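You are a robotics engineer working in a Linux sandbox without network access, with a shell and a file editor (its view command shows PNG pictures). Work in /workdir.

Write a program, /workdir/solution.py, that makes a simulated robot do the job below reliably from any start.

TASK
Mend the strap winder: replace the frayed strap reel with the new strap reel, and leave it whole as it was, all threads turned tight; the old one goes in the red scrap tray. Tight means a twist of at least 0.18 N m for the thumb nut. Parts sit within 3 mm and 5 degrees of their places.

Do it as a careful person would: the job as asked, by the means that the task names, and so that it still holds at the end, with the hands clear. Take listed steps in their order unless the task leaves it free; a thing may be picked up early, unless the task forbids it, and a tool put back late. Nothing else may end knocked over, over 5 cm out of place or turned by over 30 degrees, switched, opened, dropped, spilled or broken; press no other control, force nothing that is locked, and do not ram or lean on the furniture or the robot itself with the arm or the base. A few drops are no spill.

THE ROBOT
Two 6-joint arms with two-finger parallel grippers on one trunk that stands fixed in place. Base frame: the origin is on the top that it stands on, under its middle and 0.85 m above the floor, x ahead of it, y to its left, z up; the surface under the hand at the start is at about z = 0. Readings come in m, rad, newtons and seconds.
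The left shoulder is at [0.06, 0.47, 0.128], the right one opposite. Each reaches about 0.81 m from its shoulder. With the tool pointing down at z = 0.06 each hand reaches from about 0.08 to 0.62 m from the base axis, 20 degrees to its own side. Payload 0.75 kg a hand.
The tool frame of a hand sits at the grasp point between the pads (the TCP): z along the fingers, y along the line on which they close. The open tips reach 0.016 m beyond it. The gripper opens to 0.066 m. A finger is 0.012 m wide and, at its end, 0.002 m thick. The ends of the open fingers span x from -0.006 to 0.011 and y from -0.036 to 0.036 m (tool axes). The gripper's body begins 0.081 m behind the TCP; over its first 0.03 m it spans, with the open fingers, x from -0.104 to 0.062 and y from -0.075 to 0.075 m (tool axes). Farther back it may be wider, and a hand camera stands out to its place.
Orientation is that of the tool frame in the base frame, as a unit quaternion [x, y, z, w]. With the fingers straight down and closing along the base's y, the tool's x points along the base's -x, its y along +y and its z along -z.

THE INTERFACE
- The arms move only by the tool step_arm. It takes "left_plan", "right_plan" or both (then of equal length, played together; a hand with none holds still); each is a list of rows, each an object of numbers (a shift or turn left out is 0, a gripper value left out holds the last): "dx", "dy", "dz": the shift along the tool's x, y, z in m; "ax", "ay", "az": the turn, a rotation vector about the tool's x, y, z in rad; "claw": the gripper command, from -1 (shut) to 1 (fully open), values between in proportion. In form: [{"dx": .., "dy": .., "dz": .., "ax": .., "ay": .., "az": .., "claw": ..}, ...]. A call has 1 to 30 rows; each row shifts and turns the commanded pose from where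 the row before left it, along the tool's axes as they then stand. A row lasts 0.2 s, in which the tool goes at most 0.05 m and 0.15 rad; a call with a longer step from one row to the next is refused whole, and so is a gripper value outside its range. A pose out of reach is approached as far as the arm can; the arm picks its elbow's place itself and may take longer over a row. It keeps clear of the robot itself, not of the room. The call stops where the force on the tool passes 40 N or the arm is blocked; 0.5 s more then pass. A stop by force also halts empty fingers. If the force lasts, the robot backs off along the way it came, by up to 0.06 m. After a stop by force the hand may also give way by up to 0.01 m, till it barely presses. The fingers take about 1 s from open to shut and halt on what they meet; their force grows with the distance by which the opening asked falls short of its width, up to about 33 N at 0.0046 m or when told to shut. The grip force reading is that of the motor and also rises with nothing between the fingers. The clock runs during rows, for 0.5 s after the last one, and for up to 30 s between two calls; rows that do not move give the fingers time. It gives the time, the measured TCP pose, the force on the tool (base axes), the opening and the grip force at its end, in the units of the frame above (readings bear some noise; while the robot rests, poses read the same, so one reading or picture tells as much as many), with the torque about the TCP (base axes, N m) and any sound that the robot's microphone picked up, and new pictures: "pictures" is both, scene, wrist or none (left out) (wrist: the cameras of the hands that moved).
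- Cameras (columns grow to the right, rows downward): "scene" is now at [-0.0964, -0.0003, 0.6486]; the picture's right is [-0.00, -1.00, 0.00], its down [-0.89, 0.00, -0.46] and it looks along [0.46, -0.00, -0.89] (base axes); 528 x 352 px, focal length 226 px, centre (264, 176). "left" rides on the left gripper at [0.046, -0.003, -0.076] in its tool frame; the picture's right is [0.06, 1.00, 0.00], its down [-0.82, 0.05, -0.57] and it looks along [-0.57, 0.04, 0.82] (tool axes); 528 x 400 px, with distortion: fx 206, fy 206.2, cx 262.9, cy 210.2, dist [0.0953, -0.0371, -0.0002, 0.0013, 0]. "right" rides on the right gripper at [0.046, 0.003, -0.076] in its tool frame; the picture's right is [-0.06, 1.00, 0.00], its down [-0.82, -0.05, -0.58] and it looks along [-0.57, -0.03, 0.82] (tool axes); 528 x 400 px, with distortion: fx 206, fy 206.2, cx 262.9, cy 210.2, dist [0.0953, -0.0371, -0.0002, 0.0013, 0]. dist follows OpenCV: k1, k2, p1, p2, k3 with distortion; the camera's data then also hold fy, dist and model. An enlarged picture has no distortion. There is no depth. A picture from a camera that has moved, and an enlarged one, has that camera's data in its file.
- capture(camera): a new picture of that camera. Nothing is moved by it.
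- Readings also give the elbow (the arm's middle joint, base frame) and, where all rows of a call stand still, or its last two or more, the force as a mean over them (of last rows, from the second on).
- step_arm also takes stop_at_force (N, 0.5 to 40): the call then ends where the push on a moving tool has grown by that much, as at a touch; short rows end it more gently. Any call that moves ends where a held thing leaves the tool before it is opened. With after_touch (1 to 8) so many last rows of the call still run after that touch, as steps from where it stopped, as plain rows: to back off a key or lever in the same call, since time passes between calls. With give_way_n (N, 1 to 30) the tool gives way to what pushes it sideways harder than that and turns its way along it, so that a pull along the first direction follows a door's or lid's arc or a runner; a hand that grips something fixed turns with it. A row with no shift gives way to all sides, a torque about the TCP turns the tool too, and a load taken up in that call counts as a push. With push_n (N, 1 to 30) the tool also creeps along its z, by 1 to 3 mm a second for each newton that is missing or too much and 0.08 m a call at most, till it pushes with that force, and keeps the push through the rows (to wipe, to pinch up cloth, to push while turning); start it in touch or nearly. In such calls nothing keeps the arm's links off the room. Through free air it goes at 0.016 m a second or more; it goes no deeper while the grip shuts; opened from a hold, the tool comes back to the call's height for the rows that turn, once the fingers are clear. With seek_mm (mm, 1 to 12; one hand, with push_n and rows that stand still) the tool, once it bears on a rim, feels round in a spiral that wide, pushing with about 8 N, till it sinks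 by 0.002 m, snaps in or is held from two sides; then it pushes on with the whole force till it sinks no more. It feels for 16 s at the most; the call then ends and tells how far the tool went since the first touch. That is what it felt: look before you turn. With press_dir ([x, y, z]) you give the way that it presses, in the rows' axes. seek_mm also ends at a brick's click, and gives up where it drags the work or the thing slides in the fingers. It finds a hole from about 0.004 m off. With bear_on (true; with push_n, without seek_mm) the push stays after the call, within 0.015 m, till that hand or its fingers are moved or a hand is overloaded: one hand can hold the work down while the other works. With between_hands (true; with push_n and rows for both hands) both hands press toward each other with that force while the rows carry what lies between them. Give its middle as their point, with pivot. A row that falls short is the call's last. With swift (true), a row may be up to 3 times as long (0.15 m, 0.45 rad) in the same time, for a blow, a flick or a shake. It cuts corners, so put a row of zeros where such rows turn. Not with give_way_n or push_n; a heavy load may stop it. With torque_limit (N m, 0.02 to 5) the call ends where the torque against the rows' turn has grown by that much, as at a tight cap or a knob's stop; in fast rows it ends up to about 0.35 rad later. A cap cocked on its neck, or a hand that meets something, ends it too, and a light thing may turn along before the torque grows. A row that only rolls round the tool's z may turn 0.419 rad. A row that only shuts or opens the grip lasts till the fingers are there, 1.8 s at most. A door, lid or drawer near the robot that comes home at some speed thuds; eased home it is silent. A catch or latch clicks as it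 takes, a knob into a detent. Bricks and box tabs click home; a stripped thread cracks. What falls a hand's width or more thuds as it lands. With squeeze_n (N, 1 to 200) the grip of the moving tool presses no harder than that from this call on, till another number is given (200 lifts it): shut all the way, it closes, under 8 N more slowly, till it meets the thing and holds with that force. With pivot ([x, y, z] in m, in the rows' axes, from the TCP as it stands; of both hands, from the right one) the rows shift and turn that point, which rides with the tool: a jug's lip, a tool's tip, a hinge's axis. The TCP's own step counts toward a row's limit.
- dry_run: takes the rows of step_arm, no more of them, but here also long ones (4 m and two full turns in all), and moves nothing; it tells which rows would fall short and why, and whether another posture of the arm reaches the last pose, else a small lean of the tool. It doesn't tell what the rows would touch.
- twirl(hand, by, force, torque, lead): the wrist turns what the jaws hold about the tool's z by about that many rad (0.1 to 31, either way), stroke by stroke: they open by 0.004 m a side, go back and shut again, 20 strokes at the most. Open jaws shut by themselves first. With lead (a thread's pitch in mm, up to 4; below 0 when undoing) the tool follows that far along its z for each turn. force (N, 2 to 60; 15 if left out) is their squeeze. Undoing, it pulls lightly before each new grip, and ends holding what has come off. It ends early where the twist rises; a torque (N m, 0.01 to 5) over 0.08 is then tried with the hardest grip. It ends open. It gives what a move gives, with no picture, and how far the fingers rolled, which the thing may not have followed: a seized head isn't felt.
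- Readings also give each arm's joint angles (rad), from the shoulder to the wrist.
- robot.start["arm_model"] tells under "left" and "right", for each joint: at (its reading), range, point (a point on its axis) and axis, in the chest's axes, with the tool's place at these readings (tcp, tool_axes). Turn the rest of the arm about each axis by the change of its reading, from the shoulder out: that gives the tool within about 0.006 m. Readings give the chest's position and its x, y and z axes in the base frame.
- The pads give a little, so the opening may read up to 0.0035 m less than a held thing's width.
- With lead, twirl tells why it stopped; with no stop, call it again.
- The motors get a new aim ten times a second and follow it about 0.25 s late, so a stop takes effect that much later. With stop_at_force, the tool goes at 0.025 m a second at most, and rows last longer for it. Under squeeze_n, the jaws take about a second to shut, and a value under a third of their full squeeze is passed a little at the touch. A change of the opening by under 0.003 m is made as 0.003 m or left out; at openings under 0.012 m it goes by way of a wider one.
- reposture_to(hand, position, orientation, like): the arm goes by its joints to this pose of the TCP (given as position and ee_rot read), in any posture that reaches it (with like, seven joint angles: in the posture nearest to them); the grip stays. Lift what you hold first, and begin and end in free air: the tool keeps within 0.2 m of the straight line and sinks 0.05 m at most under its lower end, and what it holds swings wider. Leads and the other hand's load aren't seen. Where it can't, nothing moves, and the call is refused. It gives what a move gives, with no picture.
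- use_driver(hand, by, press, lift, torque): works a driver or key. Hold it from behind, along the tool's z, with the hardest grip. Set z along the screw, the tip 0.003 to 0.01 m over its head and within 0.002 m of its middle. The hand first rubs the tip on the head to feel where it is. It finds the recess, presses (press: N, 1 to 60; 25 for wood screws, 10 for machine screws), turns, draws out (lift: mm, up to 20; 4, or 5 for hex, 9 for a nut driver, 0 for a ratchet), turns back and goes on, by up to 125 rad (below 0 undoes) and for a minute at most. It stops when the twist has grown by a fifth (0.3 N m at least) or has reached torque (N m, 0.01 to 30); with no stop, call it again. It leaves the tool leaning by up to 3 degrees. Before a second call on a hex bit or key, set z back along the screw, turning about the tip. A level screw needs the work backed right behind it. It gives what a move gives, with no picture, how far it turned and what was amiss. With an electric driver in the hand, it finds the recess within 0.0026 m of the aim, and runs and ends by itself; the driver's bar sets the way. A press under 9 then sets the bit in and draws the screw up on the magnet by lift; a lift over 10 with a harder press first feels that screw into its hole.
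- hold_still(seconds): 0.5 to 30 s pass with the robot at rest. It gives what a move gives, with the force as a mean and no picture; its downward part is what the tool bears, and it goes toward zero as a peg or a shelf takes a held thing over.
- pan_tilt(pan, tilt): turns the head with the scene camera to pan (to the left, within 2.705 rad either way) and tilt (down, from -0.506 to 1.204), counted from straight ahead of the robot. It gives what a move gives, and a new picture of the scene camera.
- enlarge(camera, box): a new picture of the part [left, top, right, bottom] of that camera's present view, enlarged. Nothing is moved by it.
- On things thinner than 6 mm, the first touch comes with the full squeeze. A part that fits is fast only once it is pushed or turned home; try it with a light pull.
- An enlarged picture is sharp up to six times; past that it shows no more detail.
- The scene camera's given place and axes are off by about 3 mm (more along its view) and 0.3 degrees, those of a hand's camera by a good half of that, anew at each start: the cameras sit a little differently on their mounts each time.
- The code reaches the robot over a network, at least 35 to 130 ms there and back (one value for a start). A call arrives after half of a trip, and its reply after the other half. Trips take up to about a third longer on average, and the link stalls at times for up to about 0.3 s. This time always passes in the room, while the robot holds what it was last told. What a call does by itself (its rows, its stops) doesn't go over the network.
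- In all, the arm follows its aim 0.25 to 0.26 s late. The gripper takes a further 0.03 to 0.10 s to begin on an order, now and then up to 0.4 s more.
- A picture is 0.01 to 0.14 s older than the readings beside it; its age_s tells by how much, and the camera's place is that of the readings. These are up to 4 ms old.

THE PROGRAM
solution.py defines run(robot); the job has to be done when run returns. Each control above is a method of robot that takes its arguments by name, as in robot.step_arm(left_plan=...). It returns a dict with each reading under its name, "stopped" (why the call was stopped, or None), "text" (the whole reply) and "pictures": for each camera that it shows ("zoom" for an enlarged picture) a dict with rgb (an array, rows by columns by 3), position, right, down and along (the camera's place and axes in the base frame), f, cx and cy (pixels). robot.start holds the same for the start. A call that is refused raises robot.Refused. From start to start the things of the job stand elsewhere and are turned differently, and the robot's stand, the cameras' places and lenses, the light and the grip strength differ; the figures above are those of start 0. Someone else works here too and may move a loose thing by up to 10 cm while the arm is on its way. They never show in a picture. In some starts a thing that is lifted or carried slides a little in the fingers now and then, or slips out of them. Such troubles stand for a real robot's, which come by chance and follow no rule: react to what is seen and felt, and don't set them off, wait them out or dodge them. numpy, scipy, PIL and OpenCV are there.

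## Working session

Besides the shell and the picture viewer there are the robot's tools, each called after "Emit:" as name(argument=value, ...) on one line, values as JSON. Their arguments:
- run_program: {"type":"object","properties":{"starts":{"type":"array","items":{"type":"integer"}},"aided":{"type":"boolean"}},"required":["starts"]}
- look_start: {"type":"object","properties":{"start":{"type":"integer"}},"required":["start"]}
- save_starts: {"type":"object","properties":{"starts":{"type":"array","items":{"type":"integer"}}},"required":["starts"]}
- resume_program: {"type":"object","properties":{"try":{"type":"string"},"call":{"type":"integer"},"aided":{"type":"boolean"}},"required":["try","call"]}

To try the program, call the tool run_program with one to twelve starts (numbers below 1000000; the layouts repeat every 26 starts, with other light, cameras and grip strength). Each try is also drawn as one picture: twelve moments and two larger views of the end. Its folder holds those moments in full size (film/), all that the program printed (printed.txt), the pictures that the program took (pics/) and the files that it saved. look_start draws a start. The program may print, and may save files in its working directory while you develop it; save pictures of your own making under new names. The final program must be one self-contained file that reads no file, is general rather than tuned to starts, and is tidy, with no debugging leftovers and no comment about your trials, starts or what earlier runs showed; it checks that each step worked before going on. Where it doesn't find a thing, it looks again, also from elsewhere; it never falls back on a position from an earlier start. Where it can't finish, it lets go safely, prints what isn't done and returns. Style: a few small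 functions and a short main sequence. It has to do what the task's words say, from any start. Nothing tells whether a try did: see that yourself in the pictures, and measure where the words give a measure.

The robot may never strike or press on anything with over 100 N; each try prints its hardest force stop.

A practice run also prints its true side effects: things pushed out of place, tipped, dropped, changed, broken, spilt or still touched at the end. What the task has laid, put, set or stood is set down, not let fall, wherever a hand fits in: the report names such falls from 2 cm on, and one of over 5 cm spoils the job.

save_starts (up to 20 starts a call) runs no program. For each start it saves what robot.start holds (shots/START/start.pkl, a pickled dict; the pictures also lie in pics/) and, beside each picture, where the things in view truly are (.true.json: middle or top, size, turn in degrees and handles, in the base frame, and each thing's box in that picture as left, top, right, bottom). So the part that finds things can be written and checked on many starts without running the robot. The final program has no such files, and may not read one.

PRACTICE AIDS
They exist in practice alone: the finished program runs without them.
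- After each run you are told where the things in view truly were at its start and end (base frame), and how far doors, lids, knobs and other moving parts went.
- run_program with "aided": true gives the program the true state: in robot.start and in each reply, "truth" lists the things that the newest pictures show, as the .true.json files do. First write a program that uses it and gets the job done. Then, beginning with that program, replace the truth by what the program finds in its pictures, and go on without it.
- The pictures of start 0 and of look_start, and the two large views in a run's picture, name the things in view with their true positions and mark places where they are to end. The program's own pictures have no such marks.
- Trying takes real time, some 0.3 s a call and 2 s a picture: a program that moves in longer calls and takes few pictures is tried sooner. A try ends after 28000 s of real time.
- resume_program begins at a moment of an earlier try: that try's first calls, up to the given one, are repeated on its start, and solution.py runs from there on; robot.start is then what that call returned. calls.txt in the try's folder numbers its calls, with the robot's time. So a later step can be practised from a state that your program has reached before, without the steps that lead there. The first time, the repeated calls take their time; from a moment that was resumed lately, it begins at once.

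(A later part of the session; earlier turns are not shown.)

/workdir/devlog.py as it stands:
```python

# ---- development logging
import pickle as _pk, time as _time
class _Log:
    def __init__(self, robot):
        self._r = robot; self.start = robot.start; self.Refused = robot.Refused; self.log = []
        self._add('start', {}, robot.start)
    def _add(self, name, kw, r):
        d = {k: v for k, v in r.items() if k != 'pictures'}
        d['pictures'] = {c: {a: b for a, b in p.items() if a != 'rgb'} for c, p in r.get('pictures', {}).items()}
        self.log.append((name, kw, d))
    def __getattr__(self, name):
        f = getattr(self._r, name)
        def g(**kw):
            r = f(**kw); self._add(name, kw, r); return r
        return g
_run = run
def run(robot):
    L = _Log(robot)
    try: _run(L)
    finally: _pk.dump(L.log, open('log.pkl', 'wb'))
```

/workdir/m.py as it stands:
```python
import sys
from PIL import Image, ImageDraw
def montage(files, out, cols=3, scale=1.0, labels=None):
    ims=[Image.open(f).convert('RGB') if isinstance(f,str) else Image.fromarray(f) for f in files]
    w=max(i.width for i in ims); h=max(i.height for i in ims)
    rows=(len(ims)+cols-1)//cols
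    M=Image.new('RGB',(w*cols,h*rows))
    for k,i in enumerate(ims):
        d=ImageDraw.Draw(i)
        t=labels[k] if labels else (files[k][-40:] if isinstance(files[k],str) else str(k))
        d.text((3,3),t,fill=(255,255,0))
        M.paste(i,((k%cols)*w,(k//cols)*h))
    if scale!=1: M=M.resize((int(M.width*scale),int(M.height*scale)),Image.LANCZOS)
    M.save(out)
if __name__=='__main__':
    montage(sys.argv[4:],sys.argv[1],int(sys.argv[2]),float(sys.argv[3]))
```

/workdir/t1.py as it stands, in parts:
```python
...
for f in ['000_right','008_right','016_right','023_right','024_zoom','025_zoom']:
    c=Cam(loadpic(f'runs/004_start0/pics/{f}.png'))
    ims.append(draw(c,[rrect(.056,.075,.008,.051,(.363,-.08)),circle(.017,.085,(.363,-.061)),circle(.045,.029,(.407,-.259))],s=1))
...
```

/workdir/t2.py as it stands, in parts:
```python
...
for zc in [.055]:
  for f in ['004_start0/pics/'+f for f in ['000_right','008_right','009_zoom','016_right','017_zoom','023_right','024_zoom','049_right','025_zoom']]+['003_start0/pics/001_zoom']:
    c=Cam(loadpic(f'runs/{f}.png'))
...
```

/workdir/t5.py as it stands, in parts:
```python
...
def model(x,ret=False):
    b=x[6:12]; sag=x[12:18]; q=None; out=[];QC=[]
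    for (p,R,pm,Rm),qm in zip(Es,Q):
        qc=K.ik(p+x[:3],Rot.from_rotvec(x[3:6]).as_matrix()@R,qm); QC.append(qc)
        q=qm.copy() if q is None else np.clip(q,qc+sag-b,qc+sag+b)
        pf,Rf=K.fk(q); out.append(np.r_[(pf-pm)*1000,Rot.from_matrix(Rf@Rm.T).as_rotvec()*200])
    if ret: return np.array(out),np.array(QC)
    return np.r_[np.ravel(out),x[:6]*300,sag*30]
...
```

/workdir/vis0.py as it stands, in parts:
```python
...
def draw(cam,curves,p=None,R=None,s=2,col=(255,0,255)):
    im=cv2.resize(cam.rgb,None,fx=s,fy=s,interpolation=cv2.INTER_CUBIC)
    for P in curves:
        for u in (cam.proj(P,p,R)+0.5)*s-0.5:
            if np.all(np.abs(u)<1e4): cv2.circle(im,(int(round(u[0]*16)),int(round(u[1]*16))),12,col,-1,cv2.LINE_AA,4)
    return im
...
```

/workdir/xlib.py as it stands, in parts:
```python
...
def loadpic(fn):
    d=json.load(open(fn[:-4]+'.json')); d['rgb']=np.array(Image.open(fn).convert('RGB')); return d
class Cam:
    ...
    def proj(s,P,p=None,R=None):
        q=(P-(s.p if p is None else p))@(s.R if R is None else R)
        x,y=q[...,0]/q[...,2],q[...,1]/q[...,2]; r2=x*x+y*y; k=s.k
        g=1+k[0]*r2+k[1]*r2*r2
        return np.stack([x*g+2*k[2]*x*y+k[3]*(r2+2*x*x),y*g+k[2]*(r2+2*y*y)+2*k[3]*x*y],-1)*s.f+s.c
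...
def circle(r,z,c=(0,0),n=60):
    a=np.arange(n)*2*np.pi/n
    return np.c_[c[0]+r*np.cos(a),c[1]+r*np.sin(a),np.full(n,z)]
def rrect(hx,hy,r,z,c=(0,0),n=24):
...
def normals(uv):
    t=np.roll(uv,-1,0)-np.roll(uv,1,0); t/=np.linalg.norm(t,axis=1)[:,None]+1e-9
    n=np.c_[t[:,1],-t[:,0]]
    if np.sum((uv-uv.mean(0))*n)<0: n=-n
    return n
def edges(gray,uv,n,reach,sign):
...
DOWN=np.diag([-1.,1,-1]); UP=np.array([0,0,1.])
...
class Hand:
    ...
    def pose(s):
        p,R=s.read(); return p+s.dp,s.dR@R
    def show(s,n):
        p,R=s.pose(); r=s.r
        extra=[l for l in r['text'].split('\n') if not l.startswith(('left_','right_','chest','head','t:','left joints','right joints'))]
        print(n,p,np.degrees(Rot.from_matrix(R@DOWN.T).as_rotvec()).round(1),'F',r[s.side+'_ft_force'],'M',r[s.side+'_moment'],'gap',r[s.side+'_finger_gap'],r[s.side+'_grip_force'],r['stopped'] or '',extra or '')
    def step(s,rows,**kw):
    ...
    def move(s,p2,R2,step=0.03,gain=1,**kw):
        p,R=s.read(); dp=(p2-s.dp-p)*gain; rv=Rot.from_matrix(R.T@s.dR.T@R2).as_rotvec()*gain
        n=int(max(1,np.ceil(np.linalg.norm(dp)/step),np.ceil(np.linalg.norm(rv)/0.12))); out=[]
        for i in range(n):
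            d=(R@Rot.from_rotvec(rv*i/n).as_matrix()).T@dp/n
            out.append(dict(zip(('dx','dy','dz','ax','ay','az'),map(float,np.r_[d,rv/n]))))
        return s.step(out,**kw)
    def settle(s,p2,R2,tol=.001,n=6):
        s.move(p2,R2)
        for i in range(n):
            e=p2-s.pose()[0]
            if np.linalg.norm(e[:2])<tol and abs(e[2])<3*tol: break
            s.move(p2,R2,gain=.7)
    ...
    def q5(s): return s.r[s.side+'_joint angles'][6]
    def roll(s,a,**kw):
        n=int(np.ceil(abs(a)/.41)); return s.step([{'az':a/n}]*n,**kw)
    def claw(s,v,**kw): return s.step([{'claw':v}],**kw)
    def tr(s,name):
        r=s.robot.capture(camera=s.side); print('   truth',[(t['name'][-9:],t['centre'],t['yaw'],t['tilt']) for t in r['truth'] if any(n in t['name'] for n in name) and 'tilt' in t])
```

```bash
cd /workdir; head -22 runs/008_start16/printed.txt | cut -c1-200
```

```text
mount [-2.1692 -2.3929  1.0517]
calib [ 3.5307 -4.241   0.2988] [-2.67 -0.55 -2.53] 0.09
calib [ 3.5812 -3.878   0.2658] [-2.65 -0.53 -2.48] 0.12
over [ 0.3627 -0.0131  0.1008] [   0.3    0.1 -107.1] F [4.8, 6.4, 0.2] M [-0.03, -0.02, -0.06] gap 0.0661 0.1  
at [ 0.3623 -0.0136  0.0889] [   0.3    0.2 -107.1] F [-0.5, -0.6, -0.5] M [-0.02, -0.07, 0.08] gap 0.0661 0.1  
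grip [ 0.3624 -0.0137  0.0901] [   0.3    0.2 -107.3] F [-0.8, 0.1, 1.5] M [0.0, -0.16, -0.01] gap 0.0322 22.4  
turn [ 0.3607 -0.0133  0.0907] [  -0.3    0.3 -141.5] F [-1.1, -1.3, 4.6] M [0.18, 0.19, -0.09] gap 0.0322 22.5  
pull [ 0.3605 -0.0136  0.0912] [  -0.5    0.3 -141. ] F [-0.8, -0.1, -6.5] M [0.32, -0.02, -0.02] gap 0.0322 22.2  
   truth [('thumb nut', [0.362, -0.012, 0.078], -125.0, 0), ('nder case', [0.362, -0.031, 0.045], -90.0, 0)]
back [ 0.3617 -0.014   0.0903] [  -0.2    0.1 -106.4] F [-3.3, -3.0, -0.1] M [0.01, -0.04, 0.02] gap 0.0493 0.1  
grip [ 0.3624 -0.0138  0.0897] [   0.     0.1 -107.3] F [1.4, 3.3, 1.8] M [0.01, 0.08, -0.01] gap 0.0322 22.5  
turn [ 0.3613 -0.0128  0.0905] [  -0.2    0.2 -141.5] F [0.1, -1.1, 3.8] M [0.18, 0.13, -0.05] gap 0.0322 22.1  
pull [ 0.3607 -0.0134  0.0917] [  -0.5   -0.  -141. ] F [-2.4, -2.7, -8.8] M [0.34, -0.03, -0.05] gap 0.0322 21.8  
   truth [('thumb nut', [0.362, -0.012, 0.079], -158.0, 1), ('nder case', [0.362, -0.031, 0.046], -90.0, 1)]
back [ 0.3613 -0.0141  0.0878] [  -0.4   -0.  -106.7] F [-0.1, -1.1, -0.1] M [-0.02, 0.03, 0.04] gap 0.0493 0.0  
grip [ 0.3622 -0.0145  0.0879] [  -0.4   -0.  -107. ] F [-2.1, -3.5, -0.1] M [0.09, -0.02, 0.05] gap 0.0325 22.0  
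turn [ 0.3614 -0.0128  0.0891] [  -0.3    0.3 -141.3] F [-0.7, -0.2, -0.5] M [0.11, 0.13, -0.08] gap 0.0322 21.1  
pull [ 0.3608 -0.0135  0.0903] [  -0.7   -0.2 -140.8] F [-2.2, -2.1, -8.5] M [0.28, -0.01, -0.05] gap 0.0322 21.4  
   truth [('thumb nut', [0.362, -0.013, 0.081], 173.0, 1), ('nder case', [0.362, -0.031, 0.046], -90.0, 1)]
back [ 0.3624 -0.013   0.0892] [  -0.3    0.1 -106.4] F [2.5, 4.7, 1.6] M [-0.06, -0.05, 0.06] gap 0.0493 0.1  
grip [ 0.3621 -0.014   0.0893] [  -0.4   -0.  -107.2] F [-0.9, 0.5, -0.1] M [0.05, -0.08, 0.04] gap 0.0325 22.5  
turn [ 0.3614 -0.0126  0.0903] [  -0.3    0.3 -141.5] F [0.1, 0.2, 0.3] M [0.16, 0.19, -0.07] gap 0.0322 21.1  
```

```bash
cd /workdir; cat > e5.py <<'E'
def run(robot):
    H=Hand(robot,'right'); H.m=np.array([-2.17,-2.39,1.05])/1000; H.dp=np.array([3.58,-3.88,.27])/1000; H.dR=Rot.from_rotvec(np.radians([-2.65,-.53,-2.48])).as_matrix()
    s=np.array([.362,-.012,0]); z=lambda h:UP*h
    H.roll(.98-H.q5()); R=DOWN; o=-R[:,0]*.002
    H.settle(s+z(.093)+o,R); H.claw(-1,squeeze_n=25); H.show('grip')
    H.move(s+z(.12)+o,R,step=.005); H.show('up'); H.tr(['nut','case'])
    robot.enlarge(camera='right',box=[180,100,360,240])
    pk=np.array([.25,-.16,0])
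    H.move(pk+z(.12)+o,R); H.settle(pk+z(.045)+o,R); H.tr(['nut'])
    H.move(pk+z(.015)+o,R,step=.003,stop_at_force=6); H.show('down'); H.claw(1); H.tr(['nut'])
    H.move(pk+z(.12),R); H.tr(['nut'])
    H.settle(s+z(.11)+o,R); H.tr(['cover']); robot.enlarge(camera='right',box=[200,100,330,200])
    o=-R[:,0]*.003
    H.settle(s+z(.09)+o,R);H.settle(s+z(.075)+o,R); H.show('at boss'); H.claw(-1,squeeze_n=200); H.show('grip'); H.tr(['cover'])
    H.move(s+z(.125)+o,R,step=.005); H.show('up'); H.tr(['cover','case'])
    pk=np.array([.222,-.012,0])
    H.move(pk+z(.125)+o,R); H.settle(pk+z(.06)+o,R); H.tr(['cover'])
    H.move(pk+z(.02)+o,R,step=.003,stop_at_force=6); H.show('down'); H.claw(1); H.tr(['cover'])
    H.move(pk+z(.12),R); H.tr(['cover'])
    H.settle(s+z(.13),R); H.tr(['reel']); robot.enlarge(camera='right',box=[100,30,370,230]);robot.enlarge(camera='right',box=[220,100,310,170])
    H.settle(s+z(.14)+[-.05,-.12,0],R); H.tr(['reel']); robot.enlarge(camera='right',box=[280,50,500,220])
    H.settle(np.array([.25,-.33,.2]),R)
    robot.capture(camera='scene'); robot.enlarge(camera='scene',box=[250,185,330,240])
E
cat xlib.py e5.py devlog.py > solution.py
```

```text
(no output)
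```

Emit:
resume_program(try="008_start16", call=67, aided=true)

```text
start 16: the program ran to its end; ended at 154 s after 71 calls; force stops 0; side effects: none; picture: runs/009_start16/film.png
truly, at the start (base frame, m): new strap reel middle [0.36, -0.204, 0.027], turned -36.0 degrees; winder cover middle [0.363, -0.03, 0.056], turned -90.0 degrees; thumb nut middle [0.363, -0.011, 0.076], turned -90.0 degrees; red scrap tray top [0.395, 0.17, 0.013], turned -90.0 degrees; stain spray trigger middle [0.503, 0.153, 0.183], turned to -0.0 degrees (shut 0.0, open 18.0); scrap tray middle [0.395, 0.17, 0.02], turned -90.0 degrees; winder case middle [0.363, -0.03, 0.045], turned -90.0 degrees; stain spray middle [0.535, 0.158, 0.118], turned -170.0 degrees; winder board middle [0.333, -0.03, 0.012], turned -90.0 degrees; rechargeable battery middle [0.498, -0.16, 0.025], turned -90.0 degrees; rechargeable battery middle [0.498, -0.22, 0.025], turned -90.0 degrees; rechargeable battery middle [0.51, -0.19, 0.025], turned -90.0 degrees; rechargeable battery middle [0.51, -0.13, 0.025], turned -90.0 degrees; grater drum middle [0.38, -0.43, 0.135], turned to 0.0 degrees (shut 0.0, open 360.0); soap flaker crank middle [0.293, -0.43, 0.098], turned to 0.0 degrees (shut 0.0, open 360.0); sprayer pump handle middle [0.63, 0.02, 0.241], slid to 0.0 (shut 0.0, open 0.09)
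truly, at the end (base frame, m): new strap reel middle [0.36, -0.204, 0.027], turned -36.0 degrees; winder cover middle [0.226, -0.028, 0.02], turned -90.0 degrees; thumb nut middle [0.25, -0.161, 0.018], turned 53.0 degrees; frayed strap reel middle [0.362, -0.012, 0.031], turned -90.0 degrees; red scrap tray top [0.395, 0.17, 0.013], turned -90.0 degrees; soap flaker crank middle [0.293, -0.43, 0.098], turned to 0.0 degrees (shut 0.0, open 360.0); flake drawer middle [0.371, -0.43, 0.027], slid to 0.0 (shut 0.0, open 0.08); strap winder leaflet middle [0.474, 0.478, 0.133], turned -90.0 degrees; stain spray trigger middle [0.503, 0.153, 0.183], turned to -0.0 degrees (shut 0.0, open 18.0); scrap tray middle [0.395, 0.17, 0.02], turned -90.0 degrees; rechargeable battery middle [0.498, -0.22, 0.025], turned -90.0 degrees; scrubbing brush middle [0.27, 0.57, 0.019], turned -70.0 degrees; rechargeable battery middle [0.51, -0.19, 0.025], turned -90.0 degrees; rechargeable battery middle [0.498, -0.16, 0.025], turned -90.0 degrees; winder case middle [0.362, -0.031, 0.045], turned -90.0 degrees; winder board middle [0.333, -0.03, 0.012], turned -90.0 degrees
truly, parts that move: stain spray trigger turns from 0 (shut) to 18 (open) degrees: -0 at the start, -0 to -0 on the way, -0 at the end; grater drum turns from 0 (shut) to 360 (open) degrees: 0 at the start, 0 to 0 on the way, 0 at the end; soap flaker crank turns from 0 (shut) to 360 (open) degrees: 0 at the start, 0 to 0 on the way, 0 at the end; sprayer pump handle slides from 0 (shut) to 90 (open) mm: 0 at the start, 0 to 0 on the way, 0 at the end; flake drawer slides from 0 (shut) to 80 (open) mm: 0 at the start, 0 to 0 on the way, 0 at the end; sprayer trigger button slides from 0 (shut) to 4 (open) mm: -0 at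 the start, -0 to -0 on the way, -0 at the end
grip [ 0.3645 -0.0121  0.0929] [ 0.1  0.1 -0.3] F [-2.0, -1.3, 0.0] M [0.1, -0.06, 0.0] gap 0.0328 22.8  
up [ 0.363  -0.0145  0.1119] [-0.8  0.6 -0.2] F [-1.8, -1.7, -1.3] M [0.03, 0.03, 0.01] gap 0.0328 22.5  
   truth [('thumb nut', [0.361, -0.015, 0.102], 52.0, 1), ('nder case', [0.362, -0.031, 0.045], -90.0, 0)]
   truth [('thumb nut', [0.251, -0.161, 0.037], 53.0, 1)]
down [ 0.2521 -0.1596  0.0272] [ 0.1  0.2 -0.2] F [1.0, 0.4, 1.4] M [-0.03, -0.07, 0.01] gap 0.0325 22.5 stopped in row 9 (right hand): the force on the tool changed by as much as was asked; the commanded pose now lies on the row's line, as far along as the tool got ["stopped in row 9 (right hand): the force on the tool changed by as much as was asked; the commanded pose now lies on the row's line, as far along as the tool got"]
   truth [('thumb nut', [0.25, -0.161, 0.018], 53.0, 0)]
   truth [('thumb nut', [0.25, -0.161, 0.018], 53.0, 0)]
   truth [('der cover', [0.362, -0.032, 0.056], -90.0, 0)]
at boss [ 0.3648 -0.0126  0.0765] [-0.  -0.1  0.2] F [-2.3, -4.5, -0.7] M [-0.05, 0.07, 0.04] gap 0.0655 0.0  
grip [ 0.3644 -0.0117  0.0757] [-0.2  0.2  0.2] F [0.4, -0.3, 2.6] M [-0.39, 0.09, 0.01] gap 0.0431 33.2  
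   truth [('der cover', [0.362, -0.031, 0.056], -90.0, 0)]
up [ 0.3637 -0.0119  0.1181] [-0.5  0.4  0.3] F [-1.6, -3.9, -1.9] M [0.05, -0.04, 0.03] gap 0.0431 32.8  
   truth [('der cover', [0.361, -0.031, 0.099], -90.0, 0), ('nder case', [0.362, -0.031, 0.045], -90.0, 0)]
   truth [('der cover', [0.225, -0.032, 0.039], -89.0, 1)]
down [ 0.2264 -0.0086  0.0394] [ 0.9 -0.3 -0.1] F [0.3, 0.5, -0.6] M [0.05, -0.08, -0.04] gap 0.0431 32.9 stopped in row 11 (right hand): the force on the tool changed by as much as was asked; the commanded pose now lies on the row's line, as far along as the tool got ["stopped in row 11 (right hand): the force on the tool changed by as much as was asked; the commanded pose now lies on the row's line, as far along as the tool got"]
   truth [('der cover', [0.226, -0.028, 0.02], -90.0, 0)]
   truth [('der cover', [0.226, -0.028, 0.02], -90.0, 0)]
   truth [('trap reel', [0.36, -0.204, 0.027], -36.0, 0), ('trap reel', [0.362, -0.012, 0.031], -90.0, 0)]
   truth [('trap reel', [0.36, -0.204, 0.027], -36.0, 0), ('trap reel', [0.362, -0.012, 0.031], -90.0, 0)]
```

```bash
cd /workdir; ls runs/009_start16/pics/*.png | xargs -n1 basename | tr '\n' ' '; F=($(ls runs/009_start16/pics/*.png | tail -n 19)); python3 m.py v/a.png 3 1 ${F[1]} ${F[5]} ${F[6]} ${F[7]} ${F[8]} ${F[9]} ${F[12]} ${F[13]} ${F[14]} ${F[16]} ${F[17]} ${F[18]}
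```

```text
095_right.png 096_zoom.png 101_right.png 104_right.png 106_right.png 112_right.png 113_zoom.png 123_right.png 125_right.png 134_right.png 138_right.png 140_right.png 148_right.png 149_zoom.png 150_zoom.png 153_right.png 154_zoom.png 163_scene.png 164_zoom.png 
```

View /workdir/v/a.png

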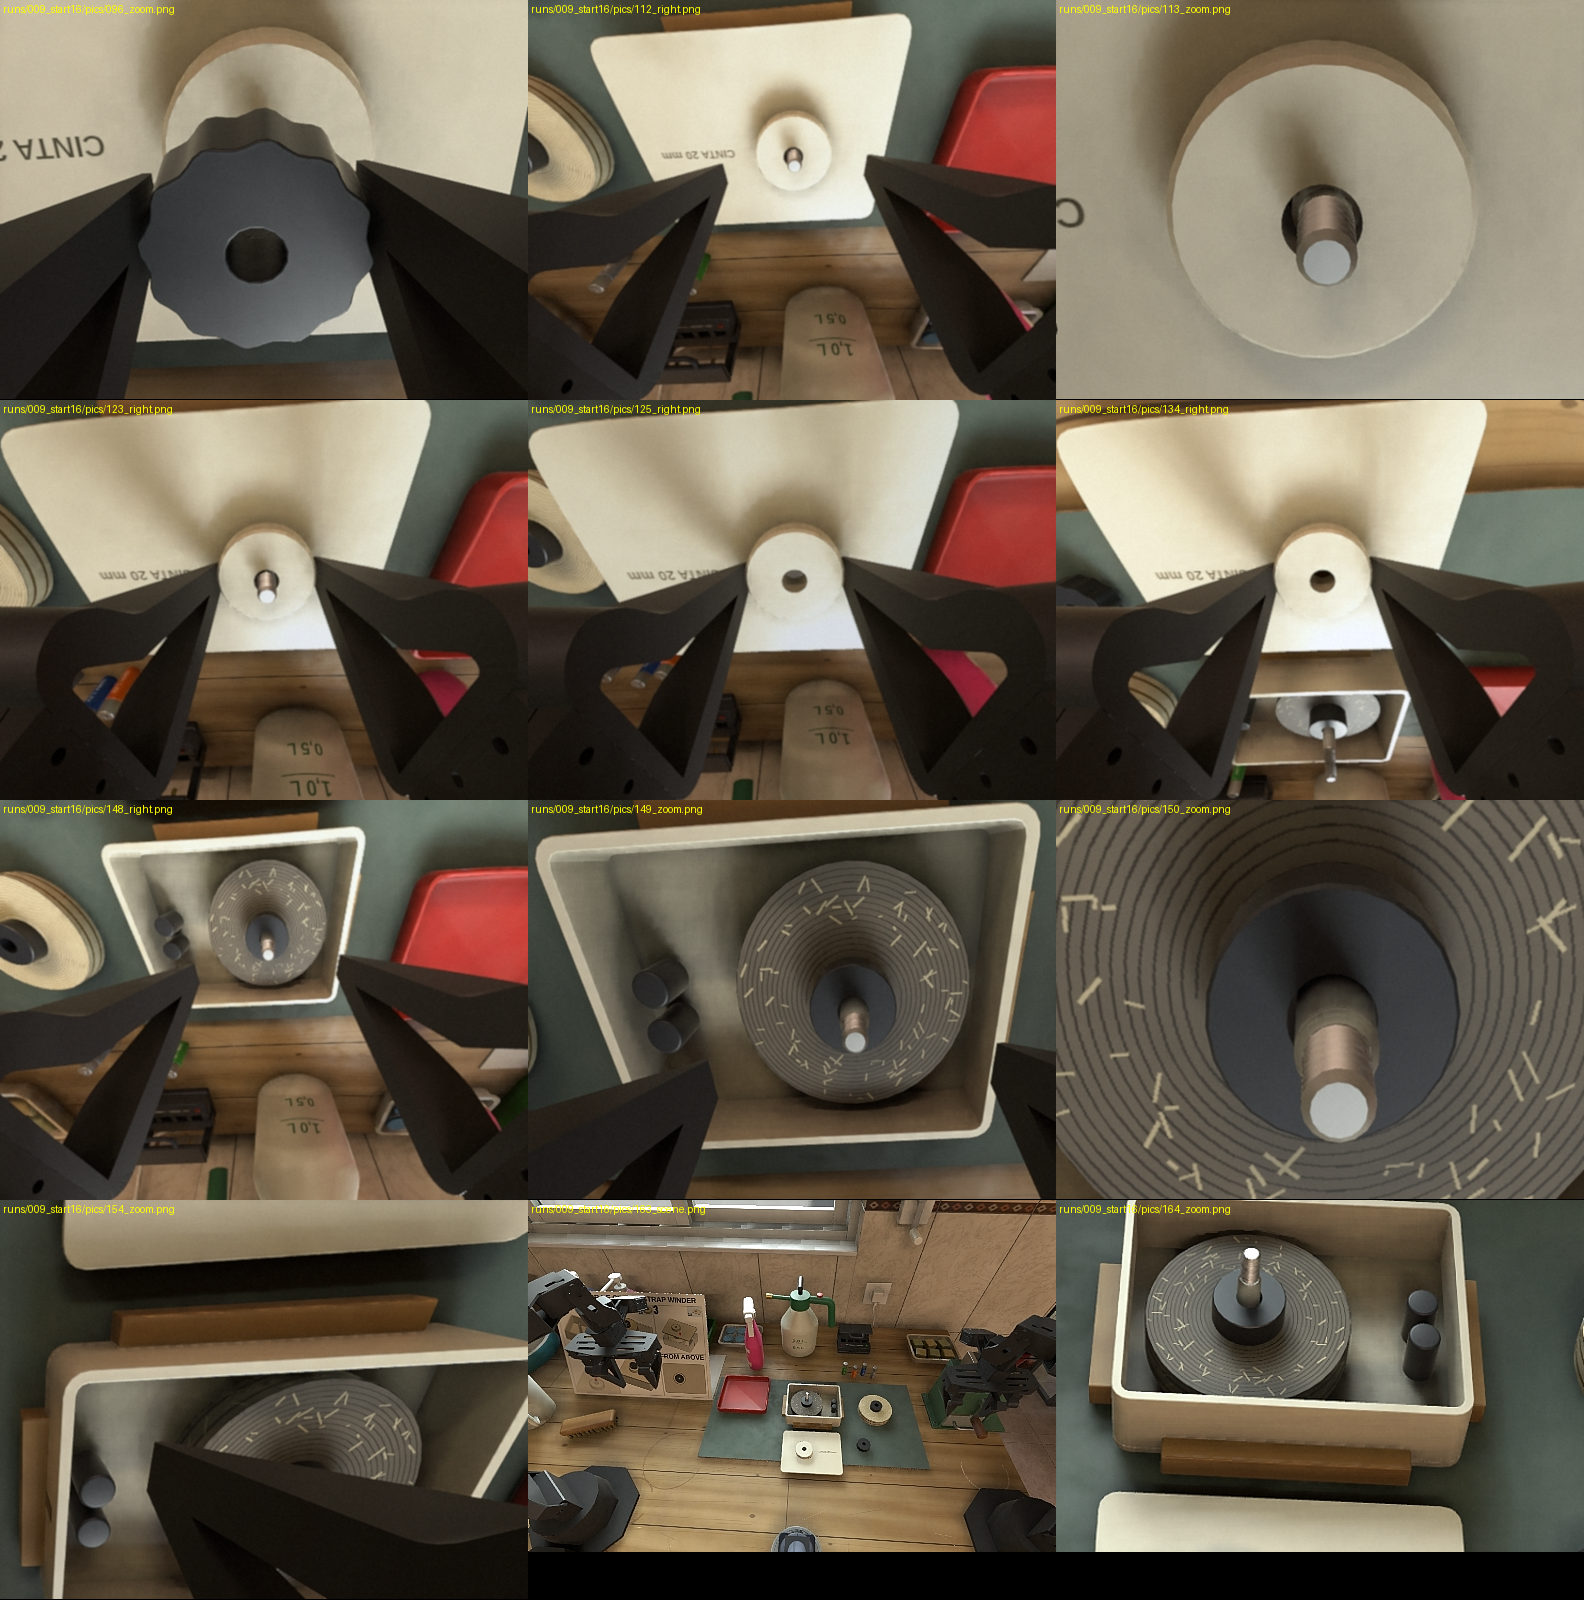

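```bash
cd /workdir; tail -2 runs/009_start16/calls.txt; cat > t9.py <<'E'
# joint fit of part sizes over several views
from kin0 import *
from m import montage
def bundle(files,model,g0,names,x0s=None,reaches=(10,6,3,2,1.5),show=None):
    cams=[Cam(loadpic(f)) for f in files]; g=np.array(g0,float); n=len(g)
    X=np.array(x0s,float)
    grays=[gaussian_filter(c.rgb.astype(float).mean(2),.7) for c in cams]
    ps=lambda c,x:(c.p+x[:3],Rot.from_rotvec(x[3:]).as_matrix()@c.R)
    for reach in reaches:
        obs=[]
        for c,gr,x in zip(cams,grays,X):
            o=[]
            for P,sg in model(g):
                uv=c.proj(P,*ps(c,x)); nn=normals(uv); e,w=edges(gr,uv,nn,reach*max(1,c.f[0]/450),sg); k=w>2; o.append((k,e[k],nn[k]))
            obs.append(o)
        def res(v):
            M=model(v[:n]); out=[(v[:n]-g0)*100]
            for c,o,x in zip(cams,obs,v[n:].reshape(-1,6)):
                out+=[((c.proj(P[k],*ps(c,x))-e)*nn).sum(1) for (P,sg),(k,e,nn) in zip(M,o)]+[x[:3]*30,x[3:]*3]
            return np.concatenate(out)
        v=least_squares(res,np.r_[g,X.ravel()],loss='cauchy',f_scale=reach/6,x_scale=.001,max_nfev=30).x; g=v[:n]; X=v[n:].reshape(-1,6)
    print({a:round(b*1000,2) for a,b in zip(names.split(),g.tolist())},np.median(abs(res(v))))
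    for x in X: print('  ',x[:3]*1000,np.degrees(x[3:]))
    return [draw(c,[P for P,s in model(g)],*ps(c,x),s=1) for c,x in zip(cams,X)]
if __name__=='__main__':
    d='runs/009_start16/pics/'; h=np.r_[.007,-.010,0,np.radians([-2.65,-.5,-2.5])]; z=np.zeros(6)
    s=(.362,-.012)
    ims=bundle([d+f+'.png' for f in ['148_right','149_zoom','154_zoom','164_zoom']],
      lambda g:[(rrect(.056,.075,g[0],g[1],(.362,-.012-g[2])),-1),(rrect(.056-g[3],.075-g[3],g[4],g[1],(.362,-.012-g[2])),1),(circle(.045,.033,s),0),(circle(g[5],.049,s),0),(circle(g[6],.0805,s,20),-1)],
      [.008,.051,.019,.004,.004,.016,.003],'r zrim off wall rin hub tip',[h,h,h,z])
    ims+=bundle([d+f+'.png' for f in ['112_right','123_right','113_zoom']],
      lambda g:[(rrect(.056,.075,g[0],g[1],(.362,-.012-g[2])),-1),(circle(g[3],.067,s),0),(circle(g[4],.067,s,24),1)],
      [.008,.055,.019,.022,.0055],'r ztop off boss hole',[h,h,h])
    d='runs/004_start0/pics/'; h=np.r_[0,.002,0,np.radians([-.8,-1.6,-.5])]; s=(.363,-.061)
    ims+=bundle([d+f+'.png' for f in ['000_right','008_right','009_zoom','017_zoom','024_zoom']]+['runs/003_start0/pics/001_zoom.png'],
      lambda g:[(rrect(.056,.075,g[0],g[1],(.363,-.061-g[2])),-1),(circle(g[3],.085,s),1),(circle(g[4],.085,s,24),1)],
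      [.008,.055,.019,.0165,.0045],'r ztop off nut hole',[h]*5+[np.r_[-.0047,-.0023,-.003,0,-.004,0]])[2:3]
    s=(.407,-.259)
    ims+=bundle(['runs/003_start0/pics/'+f+'.png' for f in ['004_zoom','002_zoom']],
      lambda g:[(circle(.045,g[0],s),-1),(circle(g[1],.045,s),1),(circle(g[2],.045,s,24),1)],
      [.029,.016,.0055],'ztop hub hole',[h,np.r_[-.0047,-.0023,-.003,0,-.004,0]])[1:]
    montage(ims,'v/a.png',3)
E
python3 t9.py
```

```text
137 154.3 s capture
138 154.4 s enlarge
{'r': 8.33, 'zrim': 51.45, 'off': 18.61, 'wall': 3.91, 'rin': 4.21, 'hub': 15.4, 'tip': 2.81} 0.1975765457821418
   [  3.7046 -13.8912  -1.5913] [-2.597  -0.8789 -2.3821]
   [  4.0557 -10.4439  -1.069 ] [-2.6287 -0.7217 -2.3694]
   [-3.9036  3.0618 17.778 ] [-6.9545 -1.1754 -4.7679]
   [ 3.6989  1.4821 -5.9121] [-0.0999 -0.0484  0.1602]
{'r': 11.09, 'ztop': 64.04, 'off': 17.55, 'boss': 20.27, 'hole': 4.17} 0.1203865866588108
   [-4.6594 -6.3155  1.044 ] [-2.6126 -4.5838 -2.3073]
   [  1.4904 -10.9498   4.8113] [-2.8283 -2.1542 -2.0353]
   [  3.1025 -63.4665 -36.0413] [30.1954 -4.7339 -0.5985]
{'r': 8.06, 'ztop': 55.17, 'off': 18.93, 'nut': 16.43, 'hole': 4.44} 0.13064745095791178
   [2.2333 4.8469 2.3347] [-1.8166 -1.222  -0.6173]
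   [1.3988 3.2298 0.6869] [-1.1454 -1.3034 -0.5093]
   [-0.4263  2.2285  0.6349] [-0.9317 -1.7192 -0.466 ]
   [-0.6799  2.2329  0.4314] [-0.7627 -1.7573 -0.5621]
   [-1.1504  1.9059  0.638 ] [-0.7721 -1.8319 -0.2833]
   [-4.9277 -1.4833 -3.1375] [ 0.077  -0.2551  0.0103]
{'ztop': 31.64, 'hub': 15.9, 'hole': 5.6} 0.17569351082565274
   [ 2.0176 -0.2214  1.1048] [-1.1683 -1.2083  0.0152]
   [-1.4239  0.701  -2.7824] [-0.0431 -0.0589 -0.1058]
```

View /workdir/v/a.png

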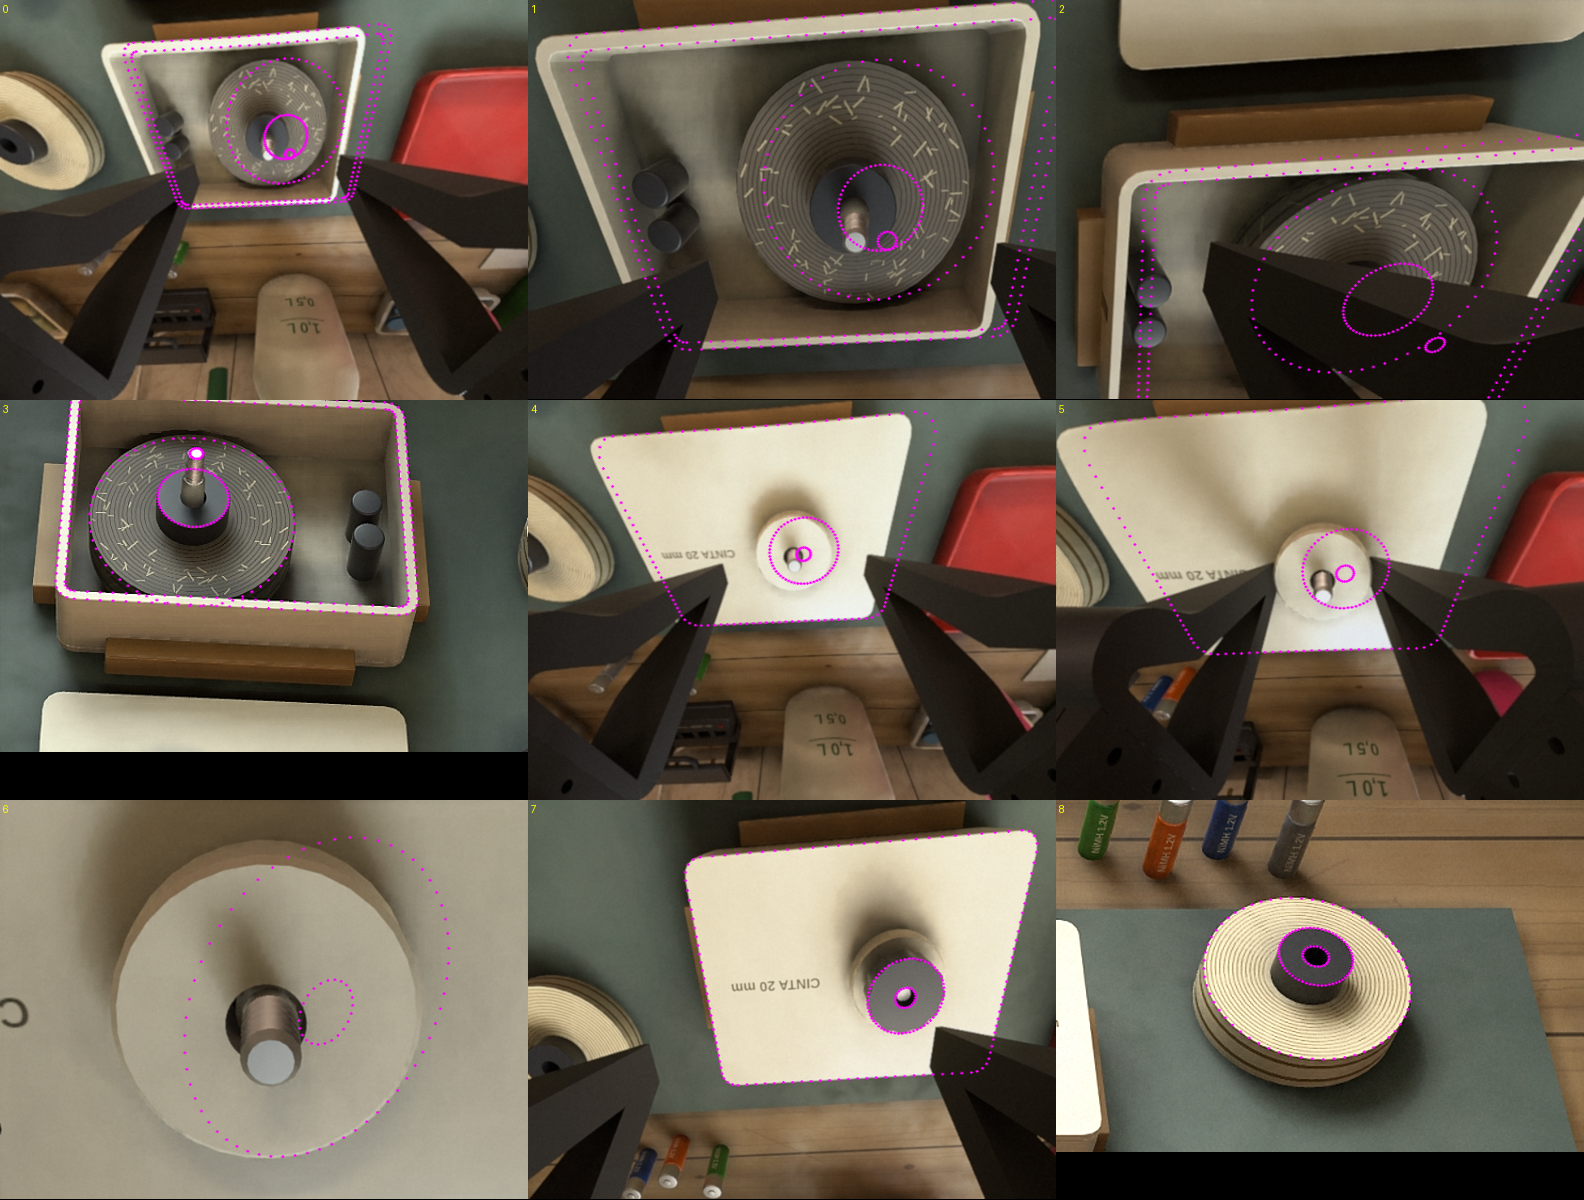

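```bash
cd /workdir; sed -i 's/h=np.r_\[.007,-.010,0,/h=np.r_[.0052,-.0008,-.001,/' t9.py; python3 t9.py | head -9; python3 - <<'E'
from PIL import Image
im=Image.open('/workdir/v/a.png'); im.crop((0,0,1584,800)).resize((1188,600)).save('/workdir/v/b.png')
E
```

```text
{'r': 8.2, 'zrim': 48.91, 'off': 18.66, 'wall': 3.95, 'rin': 4.41, 'hub': 15.8, 'tip': 2.99} 0.18103259721224213
   [ 5.2578 -0.8048 -3.3173] [-2.5337 -0.3299 -2.3939]
   [ 4.2355 -0.1933 -3.5939] [-2.7286 -0.6687 -2.4175]
   [ 3.7123 -0.1413 -2.4631] [-3.2867 -0.9112 -1.7921]
   [ 3.7713 -0.0593 -8.4689] [ 0.025  -0.0499  0.1816]
{'r': 8.32, 'ztop': 54.44, 'off': 19.07, 'boss': 21.16, 'hole': 5.77} 0.13027180665679744
   [ 4.4717 -0.2963 -1.933 ] [-2.6912 -0.5727 -2.2222]
   [ 4.3424 -0.1724 -2.5015] [-2.8835 -0.627  -2.017 ]
   [ 8.0341 -1.0548  1.1059] [-3.0295  1.3547 -0.0692]
```

View /workdir/v/b.png

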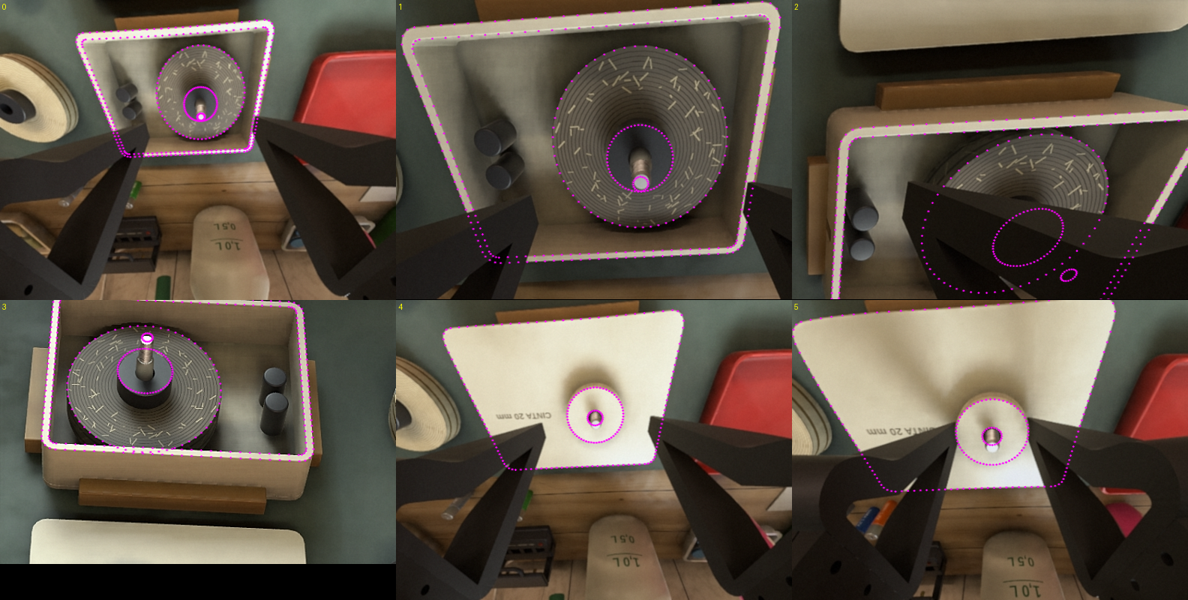

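```bash
cd /workdir; cat > e6.py <<'E'
def run(robot):
    H=Hand(robot,'right'); H.m=np.array([-2.17,-2.39,1.05])/1000; H.dp=np.array([3.58,-3.88,.27])/1000; H.dR=Rot.from_rotvec(np.radians([-2.65,-.53,-2.48])).as_matrix()
    s=np.array([.362,-.012,0]); z=lambda h:UP*h; R=DOWN; o=-R[:,0]*.003
    def where(n):
        return np.array([t['centre'] for t in robot.capture(camera='right')['truth'] if t['name']==n][0])
    def pick(n,p,h,hi):
        H.move(p+z(hi),R); H.settle(p+z(h+.03)+o,R); H.settle(p+z(h+.012)+o,R); H.settle(p+z(h)+o,R); H.claw(-1,squeeze_n=200); H.show('grip')
        H.move(p+z(hi)+o,R,step=.008); H.show('up')
        return where(n)-H.pose()[0]
    def put(n,p,off,h,top):
        H.settle(p+z(top+.02)-off,R); H.settle(p+z(top+.008)-off,R,tol=.0007); H.show('over'); H.tr([n,'case'])
        H.move(p+z(h-.006)-off,R,step=.004,stop_at_force=10); H.show('down'); H.tr([n,'case']); H.claw(.8); H.move(H.pose()[0]+z(.06),R,step=.01); H.claw(1); H.tr([n,'case'])
    off=pick('frayed strap reel',s,.056,.135); H.move(np.array([.245,-.26,.135]),R)
    put('frayed',np.array([.245,-.26,0]),off,.027,.03)
    off=pick('new strap reel',np.array([.358,-.204,0]),.052,.135); H.move(s+z(.135),R)
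    put('new',s,off,.031,.0985)
    off=pick('winder cover',np.array([.225,-.009,0]),.039,.125); H.move(s+z(.125),R)
    put('cover',s+[0,-.019,0],off,.056,.0915)
    off=pick('thumb nut',np.array([.2505,-.161,0]),.028,.12); H.move(s+z(.12),R)
    H.settle(s+z(.11)-off,R); H.settle(s+z(.097)-off,R,tol=.0007); H.show('over'); H.tr(['nut','case'])
    H.move(s+z(.079)-off,R,step=.003,stop_at_force=8); H.show('down'); H.tr(['nut','case'])
E
sed -i "s/r\['stopped'\] or '',extra or ''/(r['stopped'] or '')[:70],[e for e in extra if 'stopped in row' not in e] or ''/" xlib.py
cat xlib.py e6.py devlog.py > solution.py
```

```text
(no output)
```

Emit:
resume_program(try="009_start16", call=138, aided=true)

```text
start 16: the program ran to its end; ended at 278 s after 132 calls; force stops 0; side effects: winder nut is still touched; picture: runs/010_start16/film.png
truly, at the start (base frame, m): new strap reel middle [0.36, -0.204, 0.027], turned -36.0 degrees; winder cover middle [0.363, -0.03, 0.056], turned -90.0 degrees; thumb nut middle [0.363, -0.011, 0.076], turned -90.0 degrees; red scrap tray top [0.395, 0.17, 0.013], turned -90.0 degrees; stain spray trigger middle [0.503, 0.153, 0.183], turned to -0.0 degrees (shut 0.0, open 18.0); scrap tray middle [0.395, 0.17, 0.02], turned -90.0 degrees; winder case middle [0.363, -0.03, 0.045], turned -90.0 degrees; stain spray middle [0.535, 0.158, 0.118], turned -170.0 degrees; winder board middle [0.333, -0.03, 0.012], turned -90.0 degrees; rechargeable battery middle [0.498, -0.16, 0.025], turned -90.0 degrees; rechargeable battery middle [0.498, -0.22, 0.025], turned -90.0 degrees; rechargeable battery middle [0.51, -0.19, 0.025], turned -90.0 degrees; rechargeable battery middle [0.51, -0.13, 0.025], turned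 -90.0 degrees; grater drum middle [0.38, -0.43, 0.135], turned to 0.0 degrees (shut 0.0, open 360.0); soap flaker crank middle [0.293, -0.43, 0.098], turned to 0.0 degrees (shut 0.0, open 360.0); sprayer pump handle middle [0.63, 0.02, 0.241], slid to 0.0 (shut 0.0, open 0.09)
truly, at the end (base frame, m): new strap reel middle [0.362, -0.012, 0.031], turned -32.0 degrees; winder cover middle [0.362, -0.031, 0.056], turned -90.0 degrees; thumb nut middle [0.36, -0.01, 0.092], turned 50.0 degrees; frayed strap reel middle [0.246, -0.26, 0.027], turned -89.0 degrees; red scrap tray top [0.395, 0.17, 0.013], turned -90.0 degrees; winder case middle [0.362, -0.031, 0.045], turned -90.0 degrees; winder board middle [0.333, -0.03, 0.012], turned -90.0 degrees; scrap tray middle [0.395, 0.17, 0.02], turned -90.0 degrees; rechargeable battery middle [0.51, -0.13, 0.025], turned -90.0 degrees; rechargeable battery middle [0.498, -0.16, 0.025], turned -90.0 degrees; stain spray trigger middle [0.503, 0.153, 0.183], turned to -0.0 degrees (shut 0.0, open 18.0); rechargeable battery middle [0.51, -0.19, 0.025], turned -90.0 degrees; stain spray middle [0.535, 0.158, 0.118], turned -170.0 degrees; rechargeable battery middle [0.498, -0.22, 0.025], turned -90.0 degrees; pressure sprayer middle [0.63, 0.013, 0.105], turned 90.0 degrees; sprayer pump handle middle [0.63, 0.02, 0.241], slid to 0.0 (shut 0.0, open 0.09)
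truly, parts that move: stain spray trigger turns from 0 (shut) to 18 (open) degrees: -0 at the start, -0 to -0 on the way, -0 at the end; grater drum turns from 0 (shut) to 360 (open) degrees: 0 at the start, 0 to 0 on the way, 0 at the end; soap flaker crank turns from 0 (shut) to 360 (open) degrees: 0 at the start, 0 to 0 on the way, 0 at the end; sprayer pump handle slides from 0 (shut) to 90 (open) mm: 0 at the start, 0 to 0 on the way, 0 at the end; flake drawer slides from 0 (shut) to 80 (open) mm: 0 at the start, 0 to 0 on the way, 0 at the end; charger lid turns from 0 (shut) to 100 (open) degrees: -0 at the start, -0 to -0 on the way, -0 at the end; sprayer trigger button slides from 0 (shut) to 4 (open) mm: -0 at the start, -0 to -0 on the way, -0 at the end; first charger contact slides from 0 (shut) to 4 (open) mm: -0 at the start, -0 to -0 on the way, -0 at the end
ed by as muc 
   truth [('trap reel', [0.246, -0.26, 0.027], -89.0, 0), ('nder case', [0.362, -0.031, 0.045], -90.0, 0)]
   truth [('trap reel', [0.246, -0.26, 0.027], -89.0, 0), ('nder case', [0.362, -0.031, 0.045], -90.0, 0)]
grip [ 0.3616 -0.2048  0.0504] [-0.   0.2 -0.1] F [1.2, 1.2, 4.2] M [0.14, 0.1, 0.07] gap 0.0311 33.3  
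up [ 0.3587 -0.2077  0.1204] [-1.7  1.9 -0.2] F [-0.1, 0.7, -3.2] M [0.06, -0.03, 0.02] gap 0.0311 32.9  
over [ 0.3645 -0.0091  0.1315] [ 0.6 -0.4 -0.1] F [5.5, 7.7, -0.2] M [0.03, 0.06, -0.01] gap 0.0311 33.0  
   truth [('trap reel', [0.364, -0.009, 0.108], -37.0, 2), ('nder case', [0.362, -0.031, 0.045], -90.0, 0)]
down [ 0.3649 -0.0114  0.1219] [ 1.  -1.  -0.3] F [-4.6, -5.5, -2.9] M [0.04, 0.03, -0.02] gap 0.0308 33.2 stopped in row 10 (right hand): the force on the tool changed by as mu 
   truth [('trap reel', [0.364, -0.012, 0.099], -35.0, 3), ('nder case', [0.362, -0.031, 0.045], -90.0, 0)]
   truth [('trap reel', [0.362, -0.012, 0.031], -32.0, 0), ('nder case', [0.362, -0.031, 0.045], -90.0, 0)]
grip [ 0.2281 -0.0101  0.0361] [-0.2 -0.1  0. ] F [-0.4, 0.9, -0.1] M [0.2, -0.06, 0.07] gap 0.0431 33.3  
up [ 0.2267 -0.0126  0.1122] [-1.6  0.5  0.1] F [1.2, 0.0, -2.8] M [0.05, 0.01, 0.06] gap 0.0431 32.7  
over [ 0.3634 -0.0096  0.114 ] [ 0.1  0.  -0.1] F [4.4, 5.3, -0.7] M [0.07, -0.01, 0.02] gap 0.0431 32.6  
   truth [('der cover', [0.359, -0.029, 0.098], -91.0, 0), ('nder case', [0.362, -0.031, 0.045], -90.0, 0)]
down [ 0.3658 -0.011   0.0771] [ 0.8 -0.7 -0.3] F [2.0, 3.0, 0.5] M [-0.12, 0.08, 0.02] gap 0.0431 33.1  
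   truth [('der cover', [0.362, -0.03, 0.061], -91.0, 1), ('nder case', [0.362, -0.031, 0.045], -90.0, 0)]
   truth [('der cover', [0.362, -0.031, 0.056], -90.0, 0), ('nder case', [0.362, -0.031, 0.045], -90.0, 0)]
grip [ 0.2528 -0.162   0.0275] [-0.   0.2 -0.1] F [-0.9, 1.2, 4.6] M [-0.09, 0.07, 0.02] gap 0.0322 32.9  
up [ 0.2509 -0.165   0.1086] [-1.4  1.   0.1] F [0.5, 0.0, -2.5] M [0.07, 0.0, 0.03] gap 0.0322 33.1  
over [ 0.3632 -0.0092  0.1065] [0.1 0.  0.2] F [-1.4, -2.7, -0.1] M [0.05, 0.0, -0.01] gap 0.0322 32.9  
   truth [('thumb nut', [0.36, -0.01, 0.097], 51.0, 1), ('nder case', [0.362, -0.031, 0.045], -90.0, 0)]
down [ 0.3631 -0.01    0.1016] [-0.2  0.2  0. ] F [-4.1, -6.6, -1.6] M [0.06, -0.02, -0.01] gap 0.0322 33.4 stopped in row 5 (right hand): the force on the tool changed by as muc 
   truth [('thumb nut', [0.36, -0.01, 0.092], 50.0, 0), ('nder case', [0.362, -0.031, 0.045], -90.0, 0)]
```

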